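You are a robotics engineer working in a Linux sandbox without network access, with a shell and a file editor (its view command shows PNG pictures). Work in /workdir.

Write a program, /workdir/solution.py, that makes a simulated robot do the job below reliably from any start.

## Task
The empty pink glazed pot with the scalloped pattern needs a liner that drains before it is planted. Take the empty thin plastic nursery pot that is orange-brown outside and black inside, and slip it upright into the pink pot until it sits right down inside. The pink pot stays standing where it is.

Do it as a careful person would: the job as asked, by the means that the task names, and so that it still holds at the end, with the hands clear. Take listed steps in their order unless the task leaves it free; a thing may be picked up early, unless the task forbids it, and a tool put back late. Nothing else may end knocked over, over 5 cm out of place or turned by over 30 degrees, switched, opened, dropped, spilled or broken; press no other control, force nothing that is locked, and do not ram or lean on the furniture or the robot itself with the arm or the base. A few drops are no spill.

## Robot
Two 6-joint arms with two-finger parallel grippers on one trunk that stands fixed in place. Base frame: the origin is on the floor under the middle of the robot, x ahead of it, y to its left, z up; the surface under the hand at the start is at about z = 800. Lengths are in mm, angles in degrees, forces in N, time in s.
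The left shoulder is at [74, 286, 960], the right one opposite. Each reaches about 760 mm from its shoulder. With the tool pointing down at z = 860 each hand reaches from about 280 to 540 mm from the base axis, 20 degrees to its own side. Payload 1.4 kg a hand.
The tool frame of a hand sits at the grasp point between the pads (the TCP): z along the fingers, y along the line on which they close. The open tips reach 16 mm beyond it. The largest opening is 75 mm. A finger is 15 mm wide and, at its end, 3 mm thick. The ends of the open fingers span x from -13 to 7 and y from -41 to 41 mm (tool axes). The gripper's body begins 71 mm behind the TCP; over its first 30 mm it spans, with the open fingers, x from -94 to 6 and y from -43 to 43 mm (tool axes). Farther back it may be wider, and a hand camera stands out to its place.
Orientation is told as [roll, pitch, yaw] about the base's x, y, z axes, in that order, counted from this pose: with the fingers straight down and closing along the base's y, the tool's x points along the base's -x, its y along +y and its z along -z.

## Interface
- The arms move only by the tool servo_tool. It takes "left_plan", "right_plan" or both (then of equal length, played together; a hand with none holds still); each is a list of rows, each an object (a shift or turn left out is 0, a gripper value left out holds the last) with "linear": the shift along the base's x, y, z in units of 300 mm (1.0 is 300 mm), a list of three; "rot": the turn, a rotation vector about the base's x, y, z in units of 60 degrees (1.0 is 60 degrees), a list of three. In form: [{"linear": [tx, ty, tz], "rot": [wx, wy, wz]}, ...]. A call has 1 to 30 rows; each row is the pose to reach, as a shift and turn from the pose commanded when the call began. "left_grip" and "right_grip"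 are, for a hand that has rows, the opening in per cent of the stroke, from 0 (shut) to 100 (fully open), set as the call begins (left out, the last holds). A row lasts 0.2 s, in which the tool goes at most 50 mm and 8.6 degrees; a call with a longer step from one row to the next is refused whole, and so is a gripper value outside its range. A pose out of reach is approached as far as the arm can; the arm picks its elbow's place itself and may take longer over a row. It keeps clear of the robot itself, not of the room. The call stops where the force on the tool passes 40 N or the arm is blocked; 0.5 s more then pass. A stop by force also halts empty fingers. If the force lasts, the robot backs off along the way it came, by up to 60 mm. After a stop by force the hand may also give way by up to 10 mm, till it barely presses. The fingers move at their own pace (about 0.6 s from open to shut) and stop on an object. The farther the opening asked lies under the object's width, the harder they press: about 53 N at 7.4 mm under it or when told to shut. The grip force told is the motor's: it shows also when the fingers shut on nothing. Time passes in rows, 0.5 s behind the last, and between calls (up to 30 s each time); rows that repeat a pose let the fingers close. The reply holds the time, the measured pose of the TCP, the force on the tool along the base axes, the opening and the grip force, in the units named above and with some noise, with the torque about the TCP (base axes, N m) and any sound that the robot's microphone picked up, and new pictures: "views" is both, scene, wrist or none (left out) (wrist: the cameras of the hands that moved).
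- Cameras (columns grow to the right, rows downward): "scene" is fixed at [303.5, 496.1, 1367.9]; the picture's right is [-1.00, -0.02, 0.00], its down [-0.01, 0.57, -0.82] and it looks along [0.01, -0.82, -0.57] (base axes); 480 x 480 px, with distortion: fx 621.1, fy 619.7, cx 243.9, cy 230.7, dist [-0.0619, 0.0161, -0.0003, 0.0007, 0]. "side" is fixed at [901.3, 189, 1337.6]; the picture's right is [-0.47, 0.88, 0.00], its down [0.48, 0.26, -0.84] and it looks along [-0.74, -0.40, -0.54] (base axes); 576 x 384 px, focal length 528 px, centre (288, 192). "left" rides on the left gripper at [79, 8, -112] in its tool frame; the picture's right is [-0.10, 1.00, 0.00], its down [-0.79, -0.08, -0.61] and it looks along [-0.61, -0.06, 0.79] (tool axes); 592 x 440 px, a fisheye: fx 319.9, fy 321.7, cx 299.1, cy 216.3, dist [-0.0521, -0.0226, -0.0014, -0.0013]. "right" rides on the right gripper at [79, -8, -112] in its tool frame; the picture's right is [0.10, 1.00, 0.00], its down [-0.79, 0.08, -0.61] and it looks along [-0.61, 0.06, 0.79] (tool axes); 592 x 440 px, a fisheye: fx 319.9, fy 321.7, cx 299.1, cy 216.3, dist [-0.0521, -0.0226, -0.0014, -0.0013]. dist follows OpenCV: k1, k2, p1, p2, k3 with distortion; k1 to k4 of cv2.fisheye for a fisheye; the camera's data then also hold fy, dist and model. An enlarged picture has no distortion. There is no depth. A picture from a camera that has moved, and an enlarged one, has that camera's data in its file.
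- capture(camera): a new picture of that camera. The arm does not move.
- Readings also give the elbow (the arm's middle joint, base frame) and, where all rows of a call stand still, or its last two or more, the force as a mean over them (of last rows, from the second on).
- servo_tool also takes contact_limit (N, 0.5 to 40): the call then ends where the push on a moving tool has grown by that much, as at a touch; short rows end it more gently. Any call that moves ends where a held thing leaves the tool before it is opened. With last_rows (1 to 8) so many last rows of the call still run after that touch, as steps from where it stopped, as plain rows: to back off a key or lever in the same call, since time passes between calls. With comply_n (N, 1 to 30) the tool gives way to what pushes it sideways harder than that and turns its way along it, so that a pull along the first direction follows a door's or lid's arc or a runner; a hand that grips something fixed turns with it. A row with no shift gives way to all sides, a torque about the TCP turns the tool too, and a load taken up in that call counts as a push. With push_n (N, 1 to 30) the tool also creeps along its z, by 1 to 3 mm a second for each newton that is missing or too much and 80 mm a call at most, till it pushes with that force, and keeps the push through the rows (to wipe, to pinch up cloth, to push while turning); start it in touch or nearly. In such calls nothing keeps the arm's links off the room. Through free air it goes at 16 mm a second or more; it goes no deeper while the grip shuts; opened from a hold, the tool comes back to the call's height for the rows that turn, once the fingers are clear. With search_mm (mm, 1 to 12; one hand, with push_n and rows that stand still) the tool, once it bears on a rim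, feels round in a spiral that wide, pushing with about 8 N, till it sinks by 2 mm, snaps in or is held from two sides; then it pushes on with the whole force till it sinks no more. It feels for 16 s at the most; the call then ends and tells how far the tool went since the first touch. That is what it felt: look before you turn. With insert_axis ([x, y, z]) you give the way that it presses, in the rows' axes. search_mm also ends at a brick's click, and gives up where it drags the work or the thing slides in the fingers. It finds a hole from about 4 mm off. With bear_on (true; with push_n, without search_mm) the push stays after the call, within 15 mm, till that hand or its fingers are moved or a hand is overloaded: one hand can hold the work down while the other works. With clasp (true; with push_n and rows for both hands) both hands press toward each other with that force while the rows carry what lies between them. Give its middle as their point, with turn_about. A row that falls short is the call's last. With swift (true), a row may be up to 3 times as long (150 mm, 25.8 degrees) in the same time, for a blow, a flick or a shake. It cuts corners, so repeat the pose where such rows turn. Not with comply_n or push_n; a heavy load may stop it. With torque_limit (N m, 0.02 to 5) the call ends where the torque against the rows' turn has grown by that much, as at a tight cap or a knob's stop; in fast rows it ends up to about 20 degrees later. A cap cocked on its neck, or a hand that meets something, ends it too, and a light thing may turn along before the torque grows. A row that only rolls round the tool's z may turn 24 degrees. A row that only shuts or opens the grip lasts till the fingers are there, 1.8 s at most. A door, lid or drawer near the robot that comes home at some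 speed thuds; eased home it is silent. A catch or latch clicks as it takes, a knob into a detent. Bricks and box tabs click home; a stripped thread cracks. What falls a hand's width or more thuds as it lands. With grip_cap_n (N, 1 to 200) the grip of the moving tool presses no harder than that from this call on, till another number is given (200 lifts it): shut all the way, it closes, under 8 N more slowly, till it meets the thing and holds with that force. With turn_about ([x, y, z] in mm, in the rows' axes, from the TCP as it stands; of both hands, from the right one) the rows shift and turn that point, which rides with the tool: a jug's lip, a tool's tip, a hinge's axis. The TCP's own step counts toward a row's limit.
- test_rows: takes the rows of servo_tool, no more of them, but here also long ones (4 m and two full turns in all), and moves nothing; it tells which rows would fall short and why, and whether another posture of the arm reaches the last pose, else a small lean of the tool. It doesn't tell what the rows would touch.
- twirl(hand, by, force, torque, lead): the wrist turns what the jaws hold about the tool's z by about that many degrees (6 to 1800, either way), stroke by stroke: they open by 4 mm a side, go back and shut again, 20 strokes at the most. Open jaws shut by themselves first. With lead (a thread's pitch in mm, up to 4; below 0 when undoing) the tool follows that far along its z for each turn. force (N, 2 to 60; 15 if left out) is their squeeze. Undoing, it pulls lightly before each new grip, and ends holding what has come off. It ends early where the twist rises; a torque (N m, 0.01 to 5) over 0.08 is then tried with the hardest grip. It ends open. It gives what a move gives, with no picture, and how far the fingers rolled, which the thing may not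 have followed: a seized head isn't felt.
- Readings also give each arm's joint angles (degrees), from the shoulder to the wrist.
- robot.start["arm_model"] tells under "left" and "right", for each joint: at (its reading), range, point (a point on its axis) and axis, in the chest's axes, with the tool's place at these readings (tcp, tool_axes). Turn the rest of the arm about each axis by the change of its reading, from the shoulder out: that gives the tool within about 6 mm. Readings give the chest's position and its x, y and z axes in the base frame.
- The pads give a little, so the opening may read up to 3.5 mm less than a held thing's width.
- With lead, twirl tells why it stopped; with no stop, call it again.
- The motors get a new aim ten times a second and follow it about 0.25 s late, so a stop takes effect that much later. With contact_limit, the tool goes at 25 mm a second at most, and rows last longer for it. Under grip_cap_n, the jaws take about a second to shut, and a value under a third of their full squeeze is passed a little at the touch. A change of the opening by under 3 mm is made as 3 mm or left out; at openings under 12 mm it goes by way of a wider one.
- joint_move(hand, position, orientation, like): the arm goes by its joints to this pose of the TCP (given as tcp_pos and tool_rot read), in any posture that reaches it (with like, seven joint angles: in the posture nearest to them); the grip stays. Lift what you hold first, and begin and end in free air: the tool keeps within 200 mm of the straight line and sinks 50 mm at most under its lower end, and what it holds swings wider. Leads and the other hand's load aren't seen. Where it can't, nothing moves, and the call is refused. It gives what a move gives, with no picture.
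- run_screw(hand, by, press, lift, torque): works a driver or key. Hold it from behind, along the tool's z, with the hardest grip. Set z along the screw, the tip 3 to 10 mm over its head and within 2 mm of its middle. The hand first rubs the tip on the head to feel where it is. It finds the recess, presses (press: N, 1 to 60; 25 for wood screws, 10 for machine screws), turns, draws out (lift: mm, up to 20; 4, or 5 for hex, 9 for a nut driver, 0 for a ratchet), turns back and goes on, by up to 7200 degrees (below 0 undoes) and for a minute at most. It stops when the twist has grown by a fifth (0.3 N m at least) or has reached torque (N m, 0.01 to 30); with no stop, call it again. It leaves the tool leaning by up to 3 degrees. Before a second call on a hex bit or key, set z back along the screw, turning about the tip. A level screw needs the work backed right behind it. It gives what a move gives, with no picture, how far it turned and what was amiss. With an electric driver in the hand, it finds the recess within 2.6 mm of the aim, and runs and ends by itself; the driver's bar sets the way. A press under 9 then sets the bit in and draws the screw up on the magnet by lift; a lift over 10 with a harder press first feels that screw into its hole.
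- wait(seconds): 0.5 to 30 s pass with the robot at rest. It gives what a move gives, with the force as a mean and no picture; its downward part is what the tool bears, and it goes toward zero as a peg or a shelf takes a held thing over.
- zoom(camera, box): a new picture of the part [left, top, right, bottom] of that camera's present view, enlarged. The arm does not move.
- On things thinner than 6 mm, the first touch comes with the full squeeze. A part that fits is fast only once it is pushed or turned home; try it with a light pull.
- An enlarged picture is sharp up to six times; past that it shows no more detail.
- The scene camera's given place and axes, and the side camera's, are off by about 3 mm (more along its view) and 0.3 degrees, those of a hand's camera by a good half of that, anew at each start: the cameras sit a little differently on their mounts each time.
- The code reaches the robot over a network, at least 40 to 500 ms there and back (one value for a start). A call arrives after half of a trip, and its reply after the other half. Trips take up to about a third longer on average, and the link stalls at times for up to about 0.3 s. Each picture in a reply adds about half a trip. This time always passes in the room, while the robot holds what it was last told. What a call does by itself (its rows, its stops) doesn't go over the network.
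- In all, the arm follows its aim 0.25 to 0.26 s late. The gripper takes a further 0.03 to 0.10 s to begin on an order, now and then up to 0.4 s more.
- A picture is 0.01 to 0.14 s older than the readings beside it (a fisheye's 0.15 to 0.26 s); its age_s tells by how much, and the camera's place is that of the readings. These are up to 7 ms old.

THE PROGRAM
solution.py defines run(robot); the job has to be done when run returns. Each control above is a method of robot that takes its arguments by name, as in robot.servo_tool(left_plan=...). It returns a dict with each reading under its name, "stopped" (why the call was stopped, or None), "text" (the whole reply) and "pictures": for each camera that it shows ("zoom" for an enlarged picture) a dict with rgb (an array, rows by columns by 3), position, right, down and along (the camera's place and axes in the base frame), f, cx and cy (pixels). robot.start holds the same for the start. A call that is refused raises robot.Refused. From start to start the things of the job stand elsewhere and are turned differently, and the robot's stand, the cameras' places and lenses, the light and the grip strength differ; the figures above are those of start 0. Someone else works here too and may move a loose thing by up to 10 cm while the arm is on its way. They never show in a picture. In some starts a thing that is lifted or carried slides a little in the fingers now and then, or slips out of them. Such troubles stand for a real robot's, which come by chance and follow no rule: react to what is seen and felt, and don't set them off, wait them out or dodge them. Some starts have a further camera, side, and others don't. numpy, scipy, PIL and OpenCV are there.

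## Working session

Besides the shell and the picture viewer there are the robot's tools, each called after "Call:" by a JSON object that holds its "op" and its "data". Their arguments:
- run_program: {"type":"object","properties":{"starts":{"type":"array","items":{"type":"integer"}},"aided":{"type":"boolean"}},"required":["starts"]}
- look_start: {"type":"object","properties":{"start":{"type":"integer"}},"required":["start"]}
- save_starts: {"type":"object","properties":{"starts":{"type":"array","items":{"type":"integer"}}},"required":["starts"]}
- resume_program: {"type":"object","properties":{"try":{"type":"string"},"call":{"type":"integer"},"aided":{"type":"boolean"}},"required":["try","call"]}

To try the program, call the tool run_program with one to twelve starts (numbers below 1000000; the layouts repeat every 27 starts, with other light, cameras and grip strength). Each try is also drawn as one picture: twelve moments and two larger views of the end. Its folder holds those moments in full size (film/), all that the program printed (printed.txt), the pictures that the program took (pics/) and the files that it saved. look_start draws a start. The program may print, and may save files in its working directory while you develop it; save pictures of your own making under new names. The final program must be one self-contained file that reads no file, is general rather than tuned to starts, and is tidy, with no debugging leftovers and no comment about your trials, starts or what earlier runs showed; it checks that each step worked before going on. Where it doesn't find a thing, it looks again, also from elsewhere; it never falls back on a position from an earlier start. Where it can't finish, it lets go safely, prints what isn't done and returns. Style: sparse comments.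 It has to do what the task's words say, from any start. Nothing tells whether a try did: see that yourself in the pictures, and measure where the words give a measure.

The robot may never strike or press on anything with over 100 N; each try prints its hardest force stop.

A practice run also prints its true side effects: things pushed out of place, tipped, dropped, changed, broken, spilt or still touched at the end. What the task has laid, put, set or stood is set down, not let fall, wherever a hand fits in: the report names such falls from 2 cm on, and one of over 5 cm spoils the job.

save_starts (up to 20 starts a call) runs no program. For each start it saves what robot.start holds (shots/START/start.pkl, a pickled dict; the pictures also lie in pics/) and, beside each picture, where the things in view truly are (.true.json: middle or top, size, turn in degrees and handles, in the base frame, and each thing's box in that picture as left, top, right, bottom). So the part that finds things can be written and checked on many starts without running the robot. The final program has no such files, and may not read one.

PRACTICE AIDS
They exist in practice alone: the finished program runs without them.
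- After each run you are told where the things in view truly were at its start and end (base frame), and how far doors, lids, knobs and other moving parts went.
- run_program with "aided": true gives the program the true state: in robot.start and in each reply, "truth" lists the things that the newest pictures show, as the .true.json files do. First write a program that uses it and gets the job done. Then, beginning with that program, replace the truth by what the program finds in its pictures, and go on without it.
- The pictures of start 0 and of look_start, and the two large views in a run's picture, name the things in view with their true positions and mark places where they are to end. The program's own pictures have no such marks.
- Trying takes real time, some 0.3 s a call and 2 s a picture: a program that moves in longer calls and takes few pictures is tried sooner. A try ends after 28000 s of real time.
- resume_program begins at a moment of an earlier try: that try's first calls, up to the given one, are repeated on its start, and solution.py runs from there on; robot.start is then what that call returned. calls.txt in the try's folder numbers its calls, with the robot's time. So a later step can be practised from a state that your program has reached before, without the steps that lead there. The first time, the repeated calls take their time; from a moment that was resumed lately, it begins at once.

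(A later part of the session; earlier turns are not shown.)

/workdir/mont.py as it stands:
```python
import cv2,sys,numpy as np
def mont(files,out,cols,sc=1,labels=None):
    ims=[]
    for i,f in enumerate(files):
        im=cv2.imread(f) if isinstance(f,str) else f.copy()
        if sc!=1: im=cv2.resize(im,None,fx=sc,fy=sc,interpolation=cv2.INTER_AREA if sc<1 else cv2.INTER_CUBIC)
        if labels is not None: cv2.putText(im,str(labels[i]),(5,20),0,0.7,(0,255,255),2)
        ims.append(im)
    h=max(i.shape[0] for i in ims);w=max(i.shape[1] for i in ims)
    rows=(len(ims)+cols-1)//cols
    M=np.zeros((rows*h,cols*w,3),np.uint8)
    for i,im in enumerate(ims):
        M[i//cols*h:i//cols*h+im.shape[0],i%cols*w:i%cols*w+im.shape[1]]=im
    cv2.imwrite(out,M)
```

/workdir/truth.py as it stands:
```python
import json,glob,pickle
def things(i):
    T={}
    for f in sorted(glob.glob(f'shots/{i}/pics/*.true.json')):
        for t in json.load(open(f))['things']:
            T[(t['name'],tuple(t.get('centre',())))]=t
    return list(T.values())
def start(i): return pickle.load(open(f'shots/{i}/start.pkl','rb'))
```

```bash
cd /workdir; python3 -c "
from truth import *
import numpy as np
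for i in range(40):
    s=start(i)
    T=things(i)
    g=lambda n:[([int(x) for x in t['centre']],[int(x) for x in t['size']]) for t in T if t['name']==n]
    print(i,list(s['pictures']),np.round(s['left_tcp_pos']),np.round(s['right_tcp_pos']),s['chest position'][2],g('brown nursery pot'),g('glazed pot'))
print(set(t['name'] for i in range(40) for t in things(i)))
for t in things(4): print(t['name'],t['centre'],t.get('size'))
"
```

```text
0 ['scene', 'right', 'left', 'side'] [ 270.   43. 1001.] [ 308. -247. 1002.] 960.1 [([463, -166, 859], [110, 110, 119])] [([420, 2, 858], [121, 119, 117])]
1 ['scene', 'right', 'left', 'side'] [ 300.  145. 1002.] [ 257.  -93. 1001.] 960.1 [([408, -42, 859], [110, 110, 119])] [([488, 163, 858], [121, 119, 117])]
2 ['scene', 'right', 'left', 'side'] [ 271.   38. 1002.] [ 295. -153. 1001.] 959.9 [([379, -129, 859], [110, 110, 119])] [([424, 52, 858], [121, 119, 117])]
3 ['scene', 'right', 'left', 'side'] [ 295.  154. 1027.] [ 250. -108. 1023.] 960.2 [([440, -36, 859], [110, 110, 119])] [([396, 148, 858], [121, 119, 117])]
4 ['scene', 'right', 'left', 'side'] [ 313.  120. 1002.] [ 269. -451.  999.] 960.0 [([444, -60, 859], [110, 110, 119])] [([513, 189, 858], [121, 119, 117])]
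5 ['scene', 'right', 'left', 'side'] [ 304.  136. 1002.] [ 258.  -92. 1001.] 959.8 [([320, -77, 859], [110, 110, 119])] [([446, 144, 858], [121, 119, 117])]
6 ['scene', 'right', 'left', 'side'] [ 298.  151. 1027.] [ 296. -152. 1002.] 959.9 [([483, -98, 859], [110, 110, 119])] [([520, 187, 858], [121, 119, 117])]
7 ['scene', 'right', 'left', 'side'] [ 311.  121. 1002.] [ 265. -457.  998.] 960.0 [([435, -46, 859], [110, 110, 119])] [([477, 125, 858], [121, 119, 117])]
8 ['scene', 'right', 'left', 'side'] [ 304.  138. 1001.] [ 269. -450.  999.] 960.0 [([454, -67, 859], [110, 110, 119])] [([460, 212, 858], [121, 119, 117])]
9 ['scene', 'right', 'left', 'side'] [ 260.   85. 1001.] [ 304. -135. 1002.] 959.9 [([412, -76, 859], [110, 110, 119])] [([529, 139, 858], [121, 119, 117])]
10 ['scene', 'right', 'left', 'side'] [ 303.  144. 1001.] [ 274. -445. 1000.] 960.0 [([449, -55, 859], [110, 110, 119])] [([460, 219, 858], [121, 119, 117])]
11 ['scene', 'right', 'left', 'side'] [ 269.   49. 1002.] [ 305. -252. 1027.] 960.2 [([467, -186, 859], [110, 110, 119])] [([460, 102, 858], [121, 119, 117])]
12 ['scene', 'right', 'left', 'side'] [ 261.   87. 1003.] [ 275. -189. 1034.] 959.8 [([418, -117, 859], [110, 110, 119])] [([413, 93, 858], [121, 119, 117])]
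13 ['scene', 'right', 'left', 'side'] [ 311.  117. 1002.] [ 307. -129. 1002.] 960.1 [([412, -48, 859], [110, 110, 119])] [([474, 120, 858], [121, 119, 117])]
14 ['scene', 'right', 'left', 'side'] [ 298.  153. 1001.] [ 277. -439.  998.] 960.1 [([454, -15, 859], [110, 110, 119])] [([460, 179, 858], [121, 119, 117])]
15 ['scene', 'right', 'left', 'side'] [ 243.  123. 1033.] [ 258. -464. 1000.] 960.0 [([439, -81, 859], [110, 110, 119])] [([473, 141, 858], [121, 119, 117])]
16 ['scene', 'right', 'left', 'side'] [ 263.   76. 1002.] [ 305. -143. 1005.] 960.0 [([410, -119, 859], [110, 110, 119])] [([345, 146, 858], [121, 119, 117])]
17 ['scene', 'right', 'left', 'side'] [ 268.   56. 1002.] [ 318. -232. 1001.] 960.0 [([358, -166, 859], [110, 110, 119])] [([405, -5, 858], [121, 119, 117])]
18 ['scene', 'right', 'left', 'side'] [ 286.  172. 1029.] [ 269. -452.  999.] 959.7 [([411, -48, 859], [110, 110, 119])] [([518, 160, 858], [121, 119, 117])]
19 ['scene', 'right', 'left', 'side'] [ 313.  238. 1001.] [ 289. -418.  998.] 959.8 [([472, 22, 859], [110, 110, 119])] [([439, 242, 858], [121, 119, 117])]
20 ['scene', 'right', 'left', 'side'] [ 288.  167. 1001.] [ 270. -452.  999.] 959.9 [([393, -76, 859], [110, 110, 119])] [([511, 217, 858], [121, 119, 117])]
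21 ['scene', 'right', 'left', 'side'] [ 310.  121. 1002.] [ 319. -232. 1001.] 959.9 [([471, -124, 859], [110, 110, 119])] [([388, 80, 858], [121, 119, 117])]
22 ['scene', 'right', 'left', 'side'] [ 260.   84. 1001.] [ 307. -131. 1002.] 959.9 [([416, -123, 859], [110, 110, 119])] [([438, 183, 858], [121, 119, 117])]
23 ['scene', 'right', 'left', 'side'] [ 301.  141. 1002.] [ 277. -440.  998.] 959.9 [([366, -20, 859], [110, 110, 119])] [([385, 155, 858], [121, 119, 117])]
24 ['scene', 'right', 'left', 'side'] [ 270.   30. 1003.] [ 312. -243. 1001.] 960.1 [([457, -150, 859], [110, 110, 119])] [([415, 15, 858], [121, 119, 117])]
25 ['scene', 'right', 'left', 'side'] [ 306.  133. 1001.] [ 308. -126. 1002.] 960.2 [([355, -110, 859], [110, 110, 119])] [([379, 178, 858], [121, 119, 117])]
26 ['scene', 'right', 'left', 'side'] [ 265.   69. 1002.] [ 248. -481. 1003.] 959.9 [([484, -127, 859], [110, 110, 119])] [([418, 128, 858], [121, 119, 117])]
27 ['scene', 'right', 'left', 'side'] [ 268.   57. 1001.] [ 304. -253. 1033.] 960.0 [([463, -166, 859], [110, 110, 119])] [([420, 2, 858], [121, 119, 117])]
28 ['scene', 'right', 'left', 'side'] [ 300.  145. 1002.] [ 306. -143. 1005.] 960.1 [([408, -42, 859], [110, 110, 119])] [([488, 163, 858], [121, 119, 117])]
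29 ['scene', 'right', 'left', 'side'] [ 259.   82. 1002.] [ 322. -229. 1001.] 960.0 [([379, -129, 859], [110, 110, 119])] [([424, 52, 858], [121, 119, 117])]
30 ['scene', 'right', 'left', 'side'] [ 293.  158. 1001.] [ 272. -450. 1000.] 960.0 [([440, -36, 859], [110, 110, 119])] [([396, 148, 858], [121, 119, 117])]
31 ['scene', 'right', 'left', 'side'] [ 309.  122. 1002.] [ 300. -144. 1002.] 960.0 [([444, -60, 859], [110, 110, 119])] [([513, 189, 858], [121, 119, 117])]
32 ['scene', 'right', 'left', 'side'] [ 303.  139. 1002.] [ 291. -162. 1001.] 960.1 [([320, -77, 859], [110, 110, 119])] [([446, 144, 858], [121, 119, 117])]
33 ['scene', 'right', 'left', 'side'] [ 294.  154. 1001.] [ 261. -462. 1027.] 959.9 [([483, -98, 859], [110, 110, 119])] [([520, 187, 858], [121, 119, 117])]
34 ['scene', 'right', 'left', 'side'] [ 301.  147. 1001.] [ 297. -149. 1002.] 960.1 [([435, -46, 859], [110, 110, 119])] [([477, 125, 858], [121, 119, 117])]
35 ['scene', 'right', 'left', 'side'] [ 294.  158. 1001.] [ 311. -126. 1002.] 960.0 [([454, -67, 859], [110, 110, 119])] [([460, 212, 858], [121, 119, 117])]
36 ['scene', 'right', 'left', 'side'] [ 306.  133. 1001.] [ 297. -150. 1002.] 960.2 [([412, -76, 859], [110, 110, 119])] [([529, 139, 858], [121, 119, 117])]
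37 ['scene', 'right', 'left', 'side'] [ 296.  155. 1001.] [ 274. -445. 1000.] 960.1 [([449, -55, 859], [110, 110, 119])] [([460, 219, 858], [121, 119, 117])]
38 ['scene', 'right', 'left', 'side'] [ 268.   53. 1002.] [ 321. -232. 1002.] 960.0 [([467, -186, 859], [110, 110, 119])] [([460, 102, 858], [121, 119, 117])]
39 ['scene', 'right', 'left', 'side'] [ 265.   65. 1003.] [ 305. -134. 1001.] 959.8 [([418, -117, 859], [110, 110, 119])] [([413, 93, 858], [121, 119, 117])]
{'pink pot', 'sprung prong of the tweezer spoon', 'shrivelled leaf', 'cream glazed pot', 'glazed pot', 'cocoon plant leaf', 'brown nursery pot', 'pebble cup', 'tweezer spoon', 'pot saucer', 'cloth drawer', 'tool drawer'}
brown nursery pot [444.0, -60.0, 859.0] [110.0, 110.0, 119.0]Traceback (most recent call last):
  File "<string>", line 10, in <module>
    for t in things(4): print(t['name'],t['centre'],t.get('size'))
                                        ~^^^^^^^^^^
KeyError: 'centre'
```

```bash
cd /workdir; python3 -c "
from truth import *
import numpy as np
for i in (4,3,15,9):
  print(i)
  for t in things(i): print('  ',t['name'],t.get('centre'),t.get('top'),t.get('size'))
print([t for t in things(4) if 'centre' not in t])
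from mont import *
mont([f'shots/{i}/pics/000_{c}.png' for i,c in ((3,'scene'),(26,'scene'),(0,'scene'),(20,'scene'))],'v/a.png',2,2)
"
```

```text
4
   brown nursery pot [444.0, -60.0, 859.0] None [110.0, 110.0, 119.0]
   pink pot None [513.0, 189.0, 808.0] [75.0, 75.0]
   glazed pot [513.0, 189.0, 858.0] None [121.0, 119.0, 117.0]
   cocoon plant leaf [578.0, 73.0, 805.0] None [47.0, 10.0, 12.0]
   tool drawer [466.0, 150.0, 705.0] None None
   cloth drawer [467.0, -383.0, 705.0] None None
   cocoon plant leaf [633.0, 141.0, 805.0] None [47.0, 10.0, 12.0]
   cocoon plant leaf [622.0, -3.0, 805.0] None [47.0, 10.0, 12.0]
   pebble cup [625.0, -395.0, 838.0] None [98.0, 96.0, 75.0]
   shrivelled leaf [593.0, -82.0, 803.0] None [41.0, 14.0, 8.0]
   pot saucer [625.0, -610.0, 810.0] None [136.0, 133.0, 20.0]
   cream glazed pot [625.0, -235.0, 858.0] None [121.0, 119.0, 117.0]
3
   brown nursery pot [440.0, -36.0, 859.0] None [110.0, 110.0, 119.0]
   glazed pot [396.0, 148.0, 858.0] None [121.0, 119.0, 117.0]
   tool drawer [466.0, 100.0, 705.0] None None
   cocoon plant leaf [578.0, 22.0, 805.0] None [47.0, 10.0, 12.0]
   shrivelled leaf [593.0, -132.0, 803.0] None [41.0, 14.0, 8.0]
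   cocoon plant leaf [633.0, 91.0, 805.0] None [47.0, 10.0, 12.0]
   sprung prong of the tweezer spoon [615.0, 311.0, 805.0] None None
   cocoon plant leaf [622.0, -53.0, 805.0] None [47.0, 10.0, 12.0]
   cream glazed pot [625.0, -285.0, 858.0] None [121.0, 119.0, 117.0]
15
   brown nursery pot [439.0, -81.0, 859.0] None [110.0, 110.0, 119.0]
   pink pot None [473.0, 141.0, 808.0] [75.0, 75.0]
   glazed pot [473.0, 141.0, 858.0] None [121.0, 119.0, 117.0]
   cloth drawer [467.0, -483.0, 705.0] None None
   pebble cup [625.0, -495.0, 838.0] None [98.0, 96.0, 75.0]
   tool drawer [466.0, 50.0, 705.0] None None
   cream glazed pot [625.0, -335.0, 858.0] None [121.0, 119.0, 117.0]
   cocoon plant leaf [578.0, -28.0, 805.0] None [47.0, 10.0, 12.0]
9
   brown nursery pot [412.0, -76.0, 859.0] None [110.0, 110.0, 119.0]
   pink pot None [529.0, 139.0, 808.0] [75.0, 75.0]
   glazed pot [529.0, 139.0, 858.0] None [121.0, 119.0, 117.0]
   shrivelled leaf [593.0, -132.0, 803.0] None [41.0, 14.0, 8.0]
   tool drawer [466.0, 100.0, 705.0] None None
   cocoon plant leaf [578.0, 22.0, 805.0] None [47.0, 10.0, 12.0]
   cream glazed pot [625.0, -285.0, 858.0] None [121.0, 119.0, 117.0]
   cocoon plant leaf [622.0, -53.0, 805.0] None [47.0, 10.0, 12.0]
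   cocoon plant leaf [633.0, 91.0, 805.0] None [47.0, 10.0, 12.0]
   cloth drawer [467.0, -433.0, 705.0] None None
[{'name': 'pink pot', 'top': [513.0, 189.0, 808.0], 'size': [75.0, 75.0], 'yaw': -12.0}]
```

View /workdir/v/a.png

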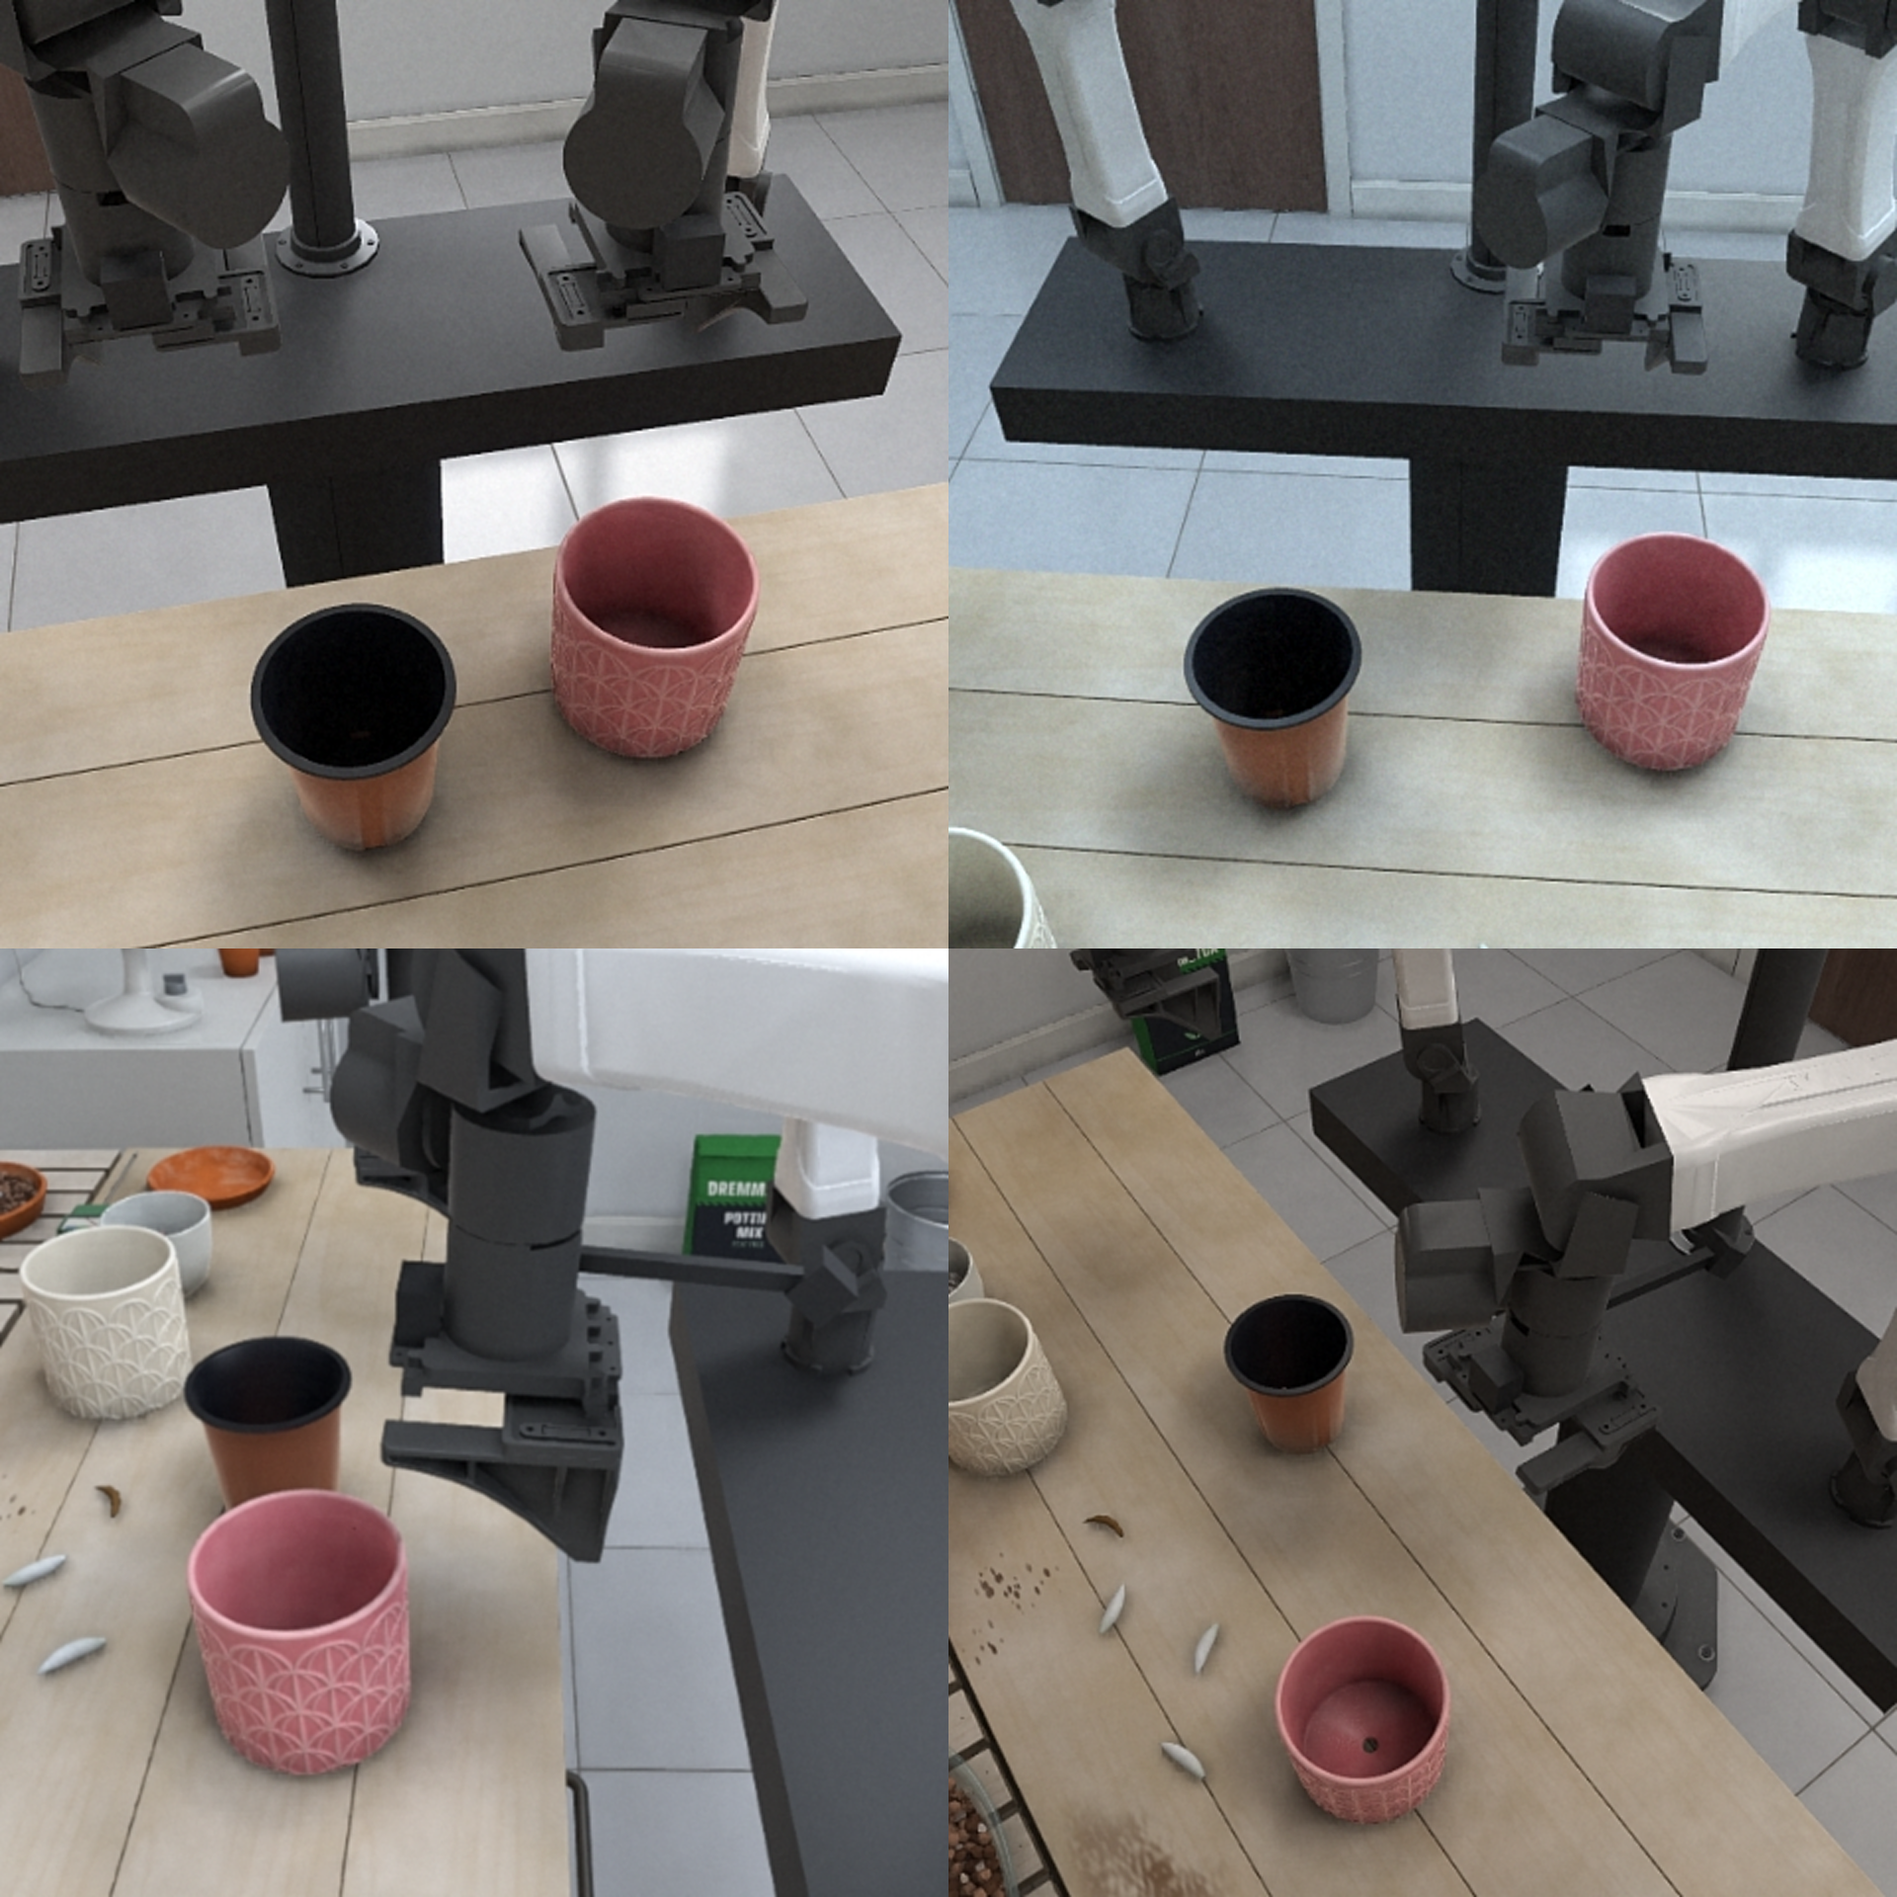

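View /workdir/v/left0.png

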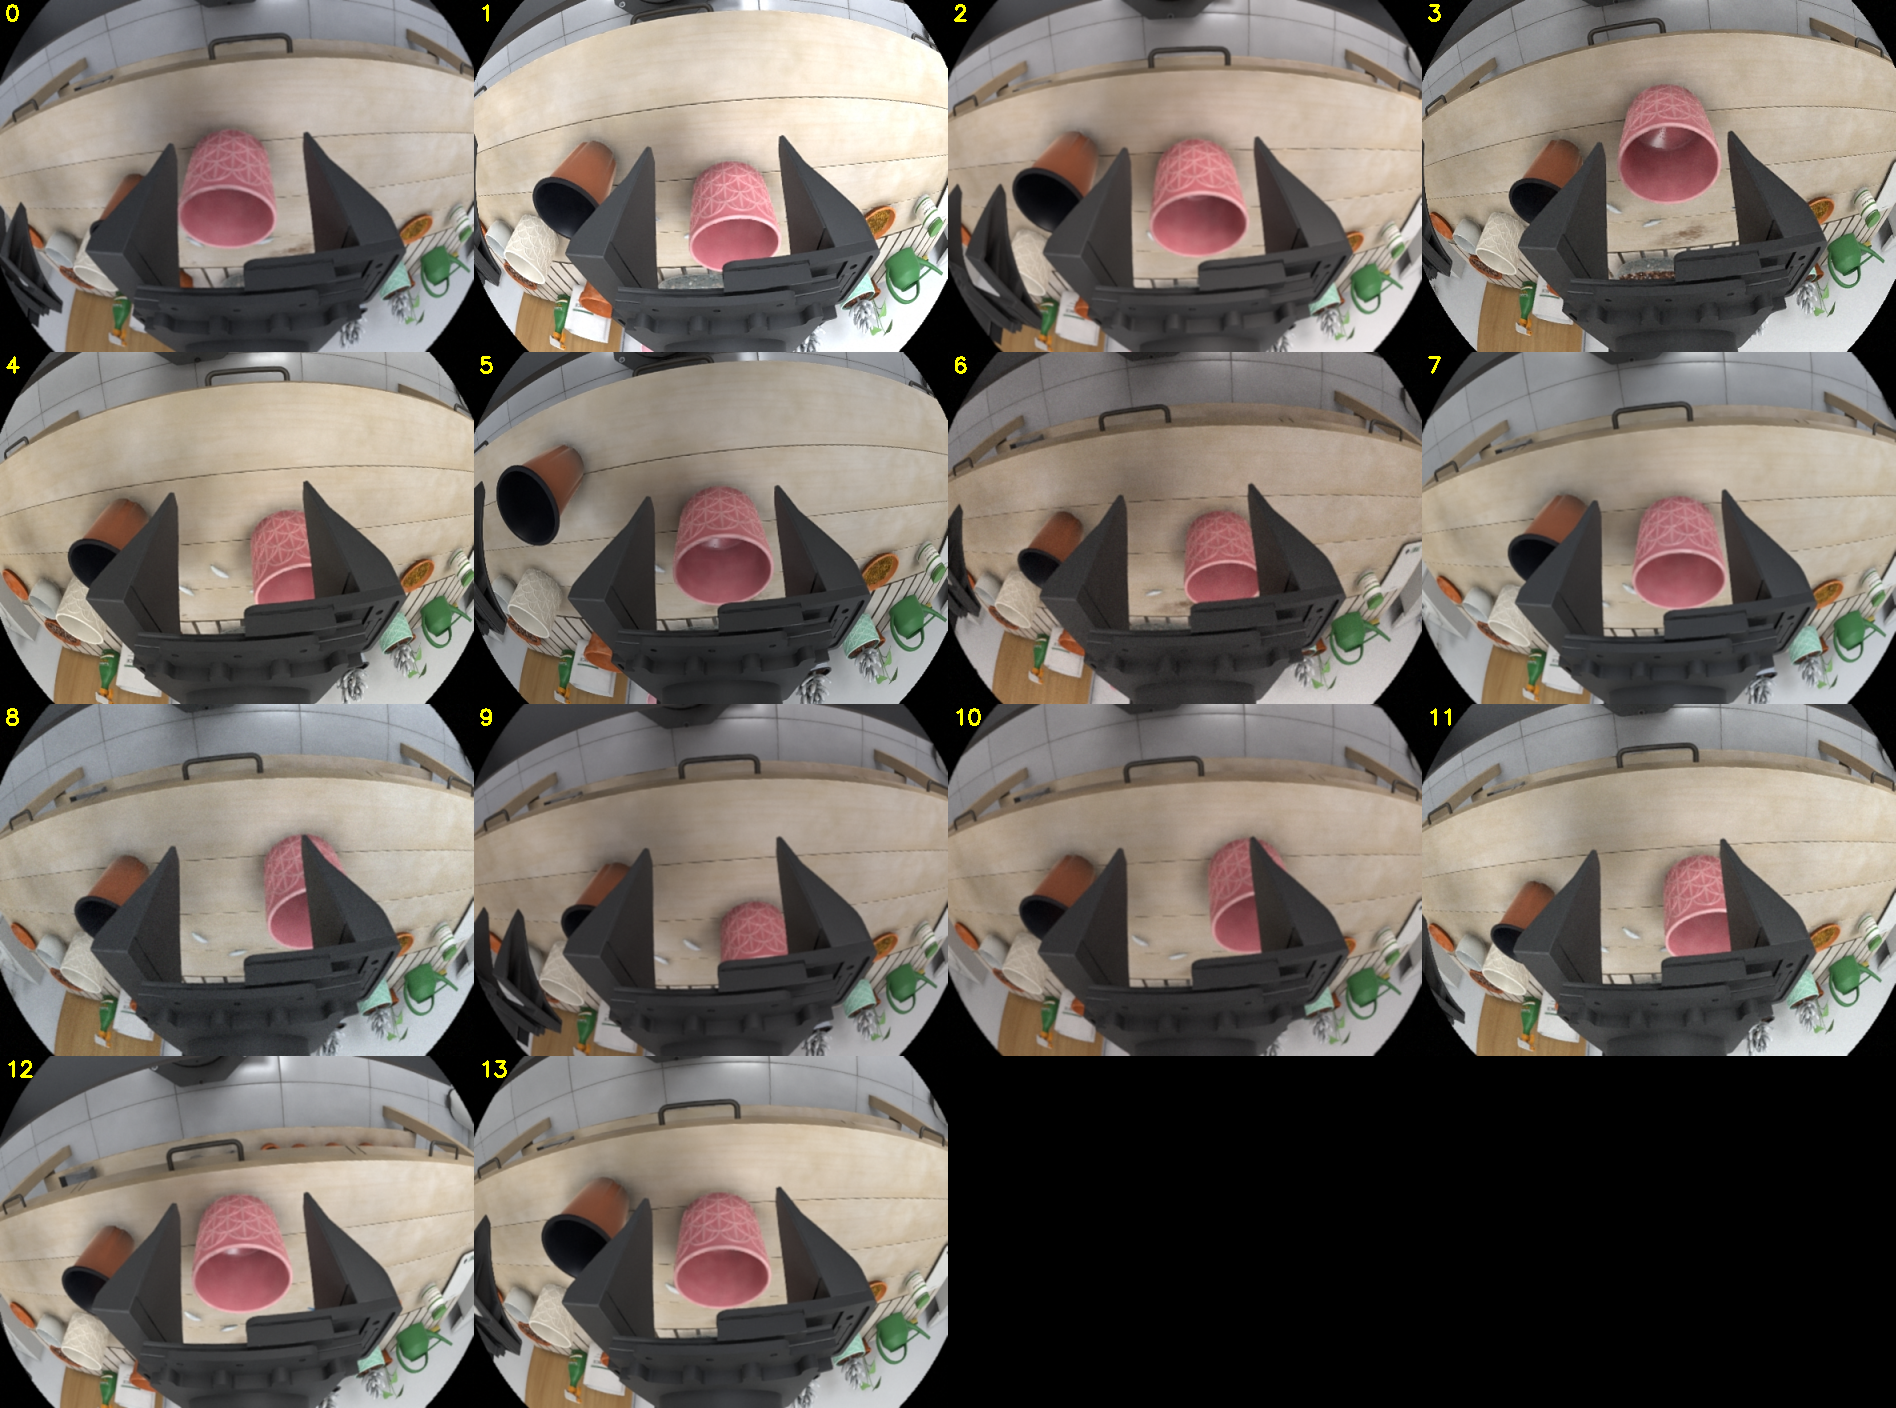

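```bash
cd /workdir; cat > kin_explore.py <<'E'
from truth import *
import numpy as np
from scipy.spatial.transform import Rotation as Ro
np.set_printoptions(precision=2,suppress=True,linewidth=150)
def fk(m,q):
    R=np.eye(3);t=np.zeros(3);pts=[];axs=[]
    for a,p,q0,qq in zip(m['axis'],m['point'],m['at'],q):
        a=np.array(a);p=np.array(p)
        pts.append(R@p+t);axs.append(R@a)
        Ri=Ro.from_rotvec(a*np.radians(qq-q0)).as_matrix()
        t=R@(p-Ri@p)+t;R=R@Ri
    return R@np.array(m['tcp'])+t,R@np.array(m['tool_axes']).T,np.array(pts),np.array(axs)
for i in (0,5,15):
  s=start(i)
  for h in ('left','right'):
    m=s['arm_model'][h]
    p,R,pts,axs=fk(m,[0,0,0,90,90,90,0])
    print(i,h,p);
    if i==0: print(R);print(np.c_[pts,axs])
    print(pts[[1,3,4,5,6]].ravel())
for i in range(0,40,3):
  s=start(i)
  print([(c,round(p['f']),p['rgb'].shape[:2],p.get('model')) for c,p in s['pictures'].items()], s['chest position'], s['chest axes'][0])
  for h in ('left','right'):
    R=Ro.from_euler('xyz',s[h+'_tool_rot'],degrees=True).as_matrix()@np.diag([-1,1,-1])
    p=s['pictures'][h]
    print('   ',R.T@(p['position']-s[h+'_tcp_pos']),R.T@p['along'],R.T@p['right'],p['cx'],p['cy'])
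E
python3 kin_explore.py
```

```text
0 left [281.01 299.95  83.72]
[[-1.  0.  0.]
 [ 0.  1. -0.]
 [-0. -0. -1.]]
[[ 60.   300.   -40.9    0.     0.    -1.  ]
 [ 80.01 299.97   0.     0.     1.     0.  ]
 [ 80.01 299.97   0.     0.     0.     0.  ]
 [ 80.   300.01 263.99   0.     1.    -0.  ]
 [324.97 299.9  324.05   0.     1.     0.  ]
 [364.48 300.04 250.02   1.    -0.     0.  ]
 [324.94 299.99 214.75  -0.     0.     1.  ]]
[ 80.01 299.97   0.    80.   300.01 263.99 324.97 299.9  324.05 364.48 300.04 250.02 324.94 299.99 214.75]
0 right [ 281.06 -300.     83.69]
[[-1.  0.  0.]
 [ 0.  1. -0.]
 [-0. -0. -1.]]
[[  60.   -300.    -40.9     0.      0.      1.  ]
 [  80.03 -299.99    0.      0.      1.      0.  ]
 [  80.03 -299.99    0.      0.      0.      0.  ]
 [  80.01 -299.97  263.99    0.      1.      0.  ]
 [ 325.06 -299.99  323.98    0.      1.      0.  ]
 [ 364.54 -299.99  250.     -1.      0.     -0.  ]
 [ 325.01 -300.    214.68    0.     -0.     -1.  ]]
[  80.03 -299.99    0.     80.01 -299.97  263.99  325.06 -299.99  323.98  364.54 -299.99  250.    325.01 -300.    214.68]
5 left [280.93 300.    83.77]
[ 79.97 300.01   0.    79.97 299.99 263.98 324.96 299.93 324.03 364.45 299.96 249.99 324.98 300.03 214.73]
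5 right [ 280.98 -299.94   83.67]
[  79.99 -299.96    0.     80.   -300.03  264.04  324.96 -299.96  324.    364.48 -299.96  249.96  325.01 -299.99  214.7 ]
15 left [281.02 300.05  83.73]
[ 80.02 299.95   0.    80.05 300.01 264.05 325.   299.95 323.97 364.48 300.03 250.   325.03 300.04 214.66]
15 right [ 280.97 -300.05   83.7 ]
[  79.97 -300.     -0.     80.05 -299.98  263.97  325.01 -300.03  324.01  364.49 -300.06  249.98  324.97 -299.99  214.71]
[('scene', 621, (480, 480), 'radial'), ('right', 320, (440, 592), 'fisheye'), ('left', 320, (440, 592), 'fisheye'), ('side', 528, (384, 576), None)] [-0.0, -0.0, 960.1] [1.0, -0.0002, 0.0]
    [  78.84    7.07 -111.83] [-0.61 -0.06  0.79] [-0.1  1.   0. ] 299.1 216.3
    [  78.5    -7.53 -111.45] [-0.61  0.06  0.79] [0.1 1.  0. ] 299.1 216.3
[('scene', 598, (480, 480), 'radial'), ('right', 320, (440, 592), 'fisheye'), ('left', 320, (440, 592), 'fisheye'), ('side', 528, (384, 576), None)] [0.0, -0.0, 960.2] [1.0, -0.0002, 0.0]
    [  78.34    7.8  -111.89] [-0.61 -0.06  0.79] [-0.1  1.  -0. ] 299.1 216.3
    [  79.2    -7.33 -111.47] [-0.61  0.06  0.79] [ 0.1  1.  -0. ] 299.1 216.3
[('scene', 547, (480, 480), 'radial'), ('right', 320, (440, 592), 'fisheye'), ('left', 320, (440, 592), 'fisheye'), ('side', 528, (384, 576), None)] [-0.0, -0.2, 959.9] [1.0, -0.0002, 0.0]
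    [  78.24    8.41 -112.23] [-0.61 -0.06  0.79] [-0.09  1.    0.  ] 299.1 216.3
    [  79.4    -7.82 -111.77] [-0.61  0.06  0.79] [0.1  0.99 0.  ] 299.1 216.3
[('scene', 543, (480, 480), 'radial'), ('right', 320, (440, 592), 'fisheye'), ('left', 320, (440, 592), 'fisheye'), ('side', 528, (384, 576), None)] [-0.0, 0.1, 959.9] [1.0, -0.0002, 0.0]
    [  79.84    7.52 -111.92] [-0.61 -0.06  0.79] [-0.1  1.   0. ] 299.1 216.3
    [  78.83   -8.15 -111.28] [-0.61  0.06  0.79] [ 0.1  1.  -0. ] 299.1 216.3
[('scene', 610, (480, 480), 'radial'), ('right', 320, (440, 592), 'fisheye'), ('left', 320, (440, 592), 'fisheye'), ('side', 528, (384, 576), None)] [-0.0, -0.1, 959.8] [1.0, -0.0002, 0.0]
    [  80.03    8.17 -111.9 ] [-0.61 -0.06  0.79] [-0.1  1.   0. ] 299.1 216.3
    [  78.99   -7.96 -111.6 ] [-0.61  0.06  0.79] [0.1 1.  0. ] 299.1 216.3
[('scene', 621, (480, 480), 'radial'), ('right', 320, (440, 592), 'fisheye'), ('left', 320, (440, 592), 'fisheye'), ('side', 528, (384, 576), None)] [0.2, -0.0, 960.0] [1.0, -0.0002, 0.0]
    [  79.14    7.2  -111.95] [-0.61 -0.06  0.79] [-0.1  1.   0. ] 299.1 216.3
    [  78.67   -8.15 -111.7 ] [-0.61  0.06  0.79] [0.1 1.  0. ] 299.1 216.3
[('scene', 536, (480, 480), 'radial'), ('right', 320, (440, 592), 'fisheye'), ('left', 320, (440, 592), 'fisheye'), ('side', 481, (384, 576), None)] [0.0, -0.1, 959.7] [1.0, -0.0002, 0.0]
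    [  78.93    8.24 -111.81] [-0.61 -0.06  0.79] [-0.1  1.   0. ] 299.1 216.3
    [  79.27   -7.74 -111.96] [-0.61  0.06  0.79] [ 0.1  1.  -0. ] 299.1 216.3
[('scene', 518, (480, 480), 'radial'), ('right', 320, (440, 592), 'fisheye'), ('left', 320, (440, 592), 'fisheye'), ('side', 528, (384, 576), None)] [0.0, 0.1, 959.9] [1.0, -0.0002, 0.0]
    [  79.13    7.54 -112.36] [-0.61 -0.06  0.79] [-0.1  1.   0. ] 299.1 216.3
    [  78.69   -8.06 -112.  ] [-0.61  0.06  0.79] [0.1 1.  0. ] 299.1 216.3
[('scene', 599, (480, 480), 'radial'), ('right', 320, (440, 592), 'fisheye'), ('left', 320, (440, 592), 'fisheye'), ('side', 528, (384, 576), None)] [0.0, 0.0, 960.1] [1.0, -0.0002, 0.0]
    [  79.74    7.41 -112.04] [-0.61 -0.06  0.79] [-0.1  1.   0. ] 299.1 216.3
    [  79.09   -8.23 -111.72] [-0.61  0.06  0.79] [ 0.1  1.  -0. ] 299.1 216.3
[('scene', 621, (480, 480), 'radial'), ('right', 320, (440, 592), 'fisheye'), ('left', 320, (440, 592), 'fisheye'), ('side', 528, (384, 576), None)] [0.0, 0.1, 960.0] [1.0, -0.0002, 0.0]
    [  79.46    7.47 -112.28] [-0.61 -0.06  0.79] [-0.1  1.  -0. ] 299.1 216.3
    [  78.69   -7.93 -111.61] [-0.61  0.06  0.79] [ 0.1  1.  -0. ] 299.1 216.3
[('scene', 621, (480, 480), 'radial'), ('right', 320, (440, 592), 'fisheye'), ('left', 320, (440, 592), 'fisheye'), ('side', 460, (384, 576), None)] [0.1, 0.1, 960.0] [1.0, -0.0002, 0.0]
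    [  79.24    8.19 -112.12] [-0.61 -0.06  0.79] [-0.1  1.   0. ] 299.1 216.3
    [  79.49   -7.8  -111.75] [-0.61  0.06  0.79] [0.1 1.  0. ] 299.1 216.3
[('scene', 586, (480, 480), 'radial'), ('right', 320, (440, 592), 'fisheye'), ('left', 320, (440, 592), 'fisheye'), ('side', 528, (384, 576), None)] [-0.1, -0.0, 959.9] [1.0, -0.0002, 0.0]
    [  78.92    7.34 -111.98] [-0.61 -0.06  0.79] [-0.1  1.  -0. ] 299.1 216.3
    [  78.81   -7.97 -111.51] [-0.61  0.06  0.79] [ 0.1  1.  -0. ] 299.1 216.3
[('scene', 529, (480, 480), 'radial'), ('right', 320, (440, 592), 'fisheye'), ('left', 320, (440, 592), 'fisheye'), ('side', 528, (384, 576), None)] [0.2, 0.0, 960.2] [1.0, -0.0002, 0.0]
    [  79.36    8.49 -111.89] [-0.61 -0.06  0.79] [-0.1  1.  -0. ] 299.1 216.3
    [  79.34   -8.15 -111.71] [-0.61  0.06  0.79] [ 0.1  1.  -0. ] 299.1 216.3
[('scene', 620, (480, 480), 'radial'), ('right', 320, (440, 592), 'fisheye'), ('left', 320, (440, 592), 'fisheye'), ('side', 519, (384, 576), None)] [0.1, 0.1, 959.8] [1.0, -0.0002, 0.0]
    [  78.73    7.3  -112.1 ] [-0.61 -0.06  0.79] [-0.1  1.   0. ] 299.1 216.3
    [  78.93   -7.74 -111.86] [-0.61  0.06  0.79] [0.1 1.  0. ] 299.1 216.3
```

```bash
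cd /workdir; cat > kin.py <<'E'
import numpy as np
from scipy.spatial.transform import Rotation as Rot
DOWN=np.diag([-1.,1.,-1.])
UP=np.array([0,0,1.])
def rot(v): return Rot.from_rotvec(v).as_matrix()
def rotvec(R): return Rot.from_matrix(R).as_rotvec()
def joints(hand,p,R):
    side=1 if hand=='left' else -1
    w=p-44*R[:,0]-166.3*R[:,2]-[60,300*side,960]
    az=np.arctan2(w[1],w[0])
    u=np.array([np.cos(az),np.sin(az),0]);n=np.array([-u[1],u[0],0])
    z=R[:,2]
    swing=np.arcsin(np.clip(z@n,-1,1))
    lean=np.arctan2(z@u,-z[2])
    d=np.sin(lean)*u-np.cos(lean)*UP
    x0=np.cross(n,d)
    roll=np.arctan2(np.cross(x0,R[:,0])@z,x0@R[:,0])
    j=w-74*d
    r,h=j@u-20,j[2]
    D=np.hypot(r,h)
    L1,L2=264,252.2
    if D>L1+L2: return None
    a=np.arccos(np.clip((L1*L1+D*D-L2*L2)/(2*L1*D),-1,1));e=np.arccos(np.clip((L1*L1+L2*L2-D*D)/(2*L1*L2),-1,1))
    q2=90-np.degrees(np.arctan2(h,r)+a)
    q4=180-np.degrees(e)+13.76
    q5=180-np.degrees(lean)-q2-q4
    return np.array([-side*np.degrees(az),q2,q4,q5,90-side*np.degrees(swing),side*np.degrees(roll)*-1]),D
def grip_rot(yaw,lean):
    return rot(UP*yaw)@rot(np.array([0,-lean,0]))@DOWN
E
python3 -c "
from kin import *
from truth import *
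np.set_printoptions(precision=1,suppress=True,linewidth=150)
for i in (0,3):
  s=start(i)
  for h in ('left','right'):
    R=Rot.from_euler('xyz',s[h+'_tool_rot'],degrees=True).as_matrix()@DOWN
    print(joints(h,np.array(s[h+'_tcp_pos']),R),s[h+'_joint angles'])
for z in (920,1060):
  for lean in (0,15,25,30,35,40,45,50,60):
    out=[]
    for yaw in (0,30,60):
      ok=[]
      for r in range(150,800,5):
        j=joints('left',np.array([60+r,300,z]),grip_rot(np.radians(yaw),np.radians(lean)))
        if j is not None and j[1]<505 and abs(j[0][3])<85: ok.append(r)
      out.append((ok[0],ok[-1]) if ok else None)
    print(z,lean,out)
"
```

```text
(array([45.5, 20.4, 75.7, 84.1, 89.6, 45.2]), np.float64(442.70351457568063)) [45.5, 20.3, 0.0, 75.8, 84.0, 90.4, 45.3]
(array([10.3,  5.4, 94. , 80.4, 89.8, 10.4]), np.float64(394.78102739251915)) [10.3, 5.4, 0.0, 94.0, 80.4, 90.2, 10.4]
(array([27.5, 10.2, 82.7, 87.1, 90.2, 27.2]), np.float64(425.55894662509337)) [27.5, 10.2, 0.0, 82.7, 87.1, 89.8, 27.2]
(array([39.1,  7. , 87.4, 85.3, 90.4, 39.1]), np.float64(413.35350226023115)) [39.2, 7.0, 0.0, 87.4, 85.3, 89.6, 39.2]
920 0 [(150, 430), (150, 435), (150, 450)]
920 15 [(150, 500), (150, 495), (150, 490)]
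920 25 [(150, 545), (150, 535), (150, 510)]
920 30 [(150, 565), (150, 555), (150, 520)]
920 35 [(150, 590), (150, 575), (150, 530)]
920 40 [(150, 615), (150, 595), (150, 545)]
920 45 [(150, 635), (150, 615), (150, 555)]
920 50 [(150, 655), (150, 635), (150, 565)]
920 60 [(150, 695), (150, 670), (150, 585)]
1060 0 [None, None, None]
1060 15 [(165, 375), (190, 355), None]
1060 25 [(150, 455), (150, 445), (240, 350)]
1060 30 [(150, 480), (150, 470), (225, 390)]
1060 35 [(150, 510), (150, 490), (220, 420)]
1060 40 [(150, 535), (150, 515), (220, 450)]
1060 45 [(150, 560), (150, 540), (225, 470)]
1060 50 [(150, 590), (150, 565), (230, 485)]
1060 60 [(150, 640), (160, 610), (245, 515)]
```

```bash
cd /workdir; cat kin.py > solution.py; cat >> solution.py <<'E'
import pickle
np.set_printoptions(precision=1,suppress=True,linewidth=150)
class B:
    def __init__(s,robot):
        s.robot=robot; s.r=robot.start; s.log=[]
    def pose(s,h):
        return np.array(s.r[h+'_tcp_pos']),Rot.from_euler('xyz',s.r[h+'_tool_rot'],degrees=True).as_matrix()@DOWN
    def move(s,h,p,R,grip=None,step=25,**kw):
        p0,R0=s.pose(h)
        dp=p-p0;w=np.degrees(rotvec(R@R0.T))
        n=int(min(28,np.ceil(max(np.linalg.norm(dp)/step,np.linalg.norm(w)/6,1))))
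        rows=[{'linear':list(dp*k/n/300),'rot':list(w*k/n/60)} for k in range(1,n+1)]
        rows+=[rows[-1]]
        a={h+'_plan':rows}
        if grip is not None: a[h+'_grip']=grip
        s.r=s.robot.servo_tool(**a,**kw)
        q,Q=s.pose(h)
        print(h,'to',p,'err',q-p,np.degrees(rotvec(Q@R.T)),'F',s.r[h+'_ft_force'],'w',s.r[h+'_width'],s.r[h+'_gripper_force'],s.r['stopped'])
    def look(s,tag,cams):
        for c in cams:
            r=s.robot.capture(camera=c)
            s.log.append((tag,c,r))
            print(tag,c,[(t['name'],t['centre'],t['tilt']) for t in r['truth'] if t['name'] in('brown nursery pot','glazed pot')])
        pickle.dump(s.log,open('log.pkl','wb'))
def run(robot):
    b=B(robot)
    T={t['name']:t for t in robot.start['truth']}
    N=np.array(T['brown nursery pot']['centre'][:2]+[919.]);P=np.array(T['glazed pot']['centre'][:2]+[917.])
    b.move('right',np.array([260,-450,1000.]),DOWN,step=40)
    for c in ('scene','side'):
        for nm in ('brown nursery pot','glazed pot'):
            import json
            p=robot.start['pictures'][c]
            X=np.array(T[nm]['centre'])-p['position'];z=X@p['along']
            u,v=p['cx']+p['f']*(X@p['right'])/z,p['cy']+p['f']*(X@p['down'])/z;d=p['f']*95/z
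            r=robot.zoom(camera=c,box=[int(u-d),int(v-d),int(u+d),int(v+d)])
            b.log.append(('zoom '+nm,c,r))
    print(r['text'],{k:(v if k!='rgb' else v.shape) for k,v in r['pictures']['zoom'].items()})
    h='left';lean=np.radians(35)
    base=np.array([60,300,0])
    def gp(C,side):
        yaw=np.arctan2(*(C-base)[1::-1]);R=grip_rot(yaw,lean)
        return C+side*52*R[:,1],R
    side=-1
    g,R=gp(N,side)
    p0,R0=b.pose(h)
    b.move(h,g-R[:,2]*110+UP*10,R);b.look('far',[h])
    b.move(h,g+UP*50,R);b.look('hover',[h,'scene','side'])
    b.move(h,g+UP*0,R,step=10,contact_limit=10);b.look('down',[h,'scene','side'])
    b.move(h,*b.pose(h),grip=0,grip_cap_n=15);robot.wait(seconds=1);b.look('shut',[h,'scene','side'])
    b.move(h,g+UP*40,R,step=10);b.look('lift',[h,'scene','side'])
    b.move(h,g+UP*145,R,step=20);b.look('high',[h,'scene','side'])
    g,R=gp(P,side)
    b.move(h,g+UP*145,R,step=20);b.look('over',[h,'scene','side'])
    b.move(h,g+UP*90,R,step=10,contact_limit=10);b.look('half',[h,'scene','side'])
    b.move(h,g+UP*18,R,step=10,contact_limit=10);b.look('in',[h,'scene','side'])
    b.move(h,*b.pose(h),grip=40);b.look('open',[h,'scene','side'])
    b.move(h,g+UP*80,R,step=20);b.look('up',[h,'scene','side'])
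E
```

```text
(no output)
```

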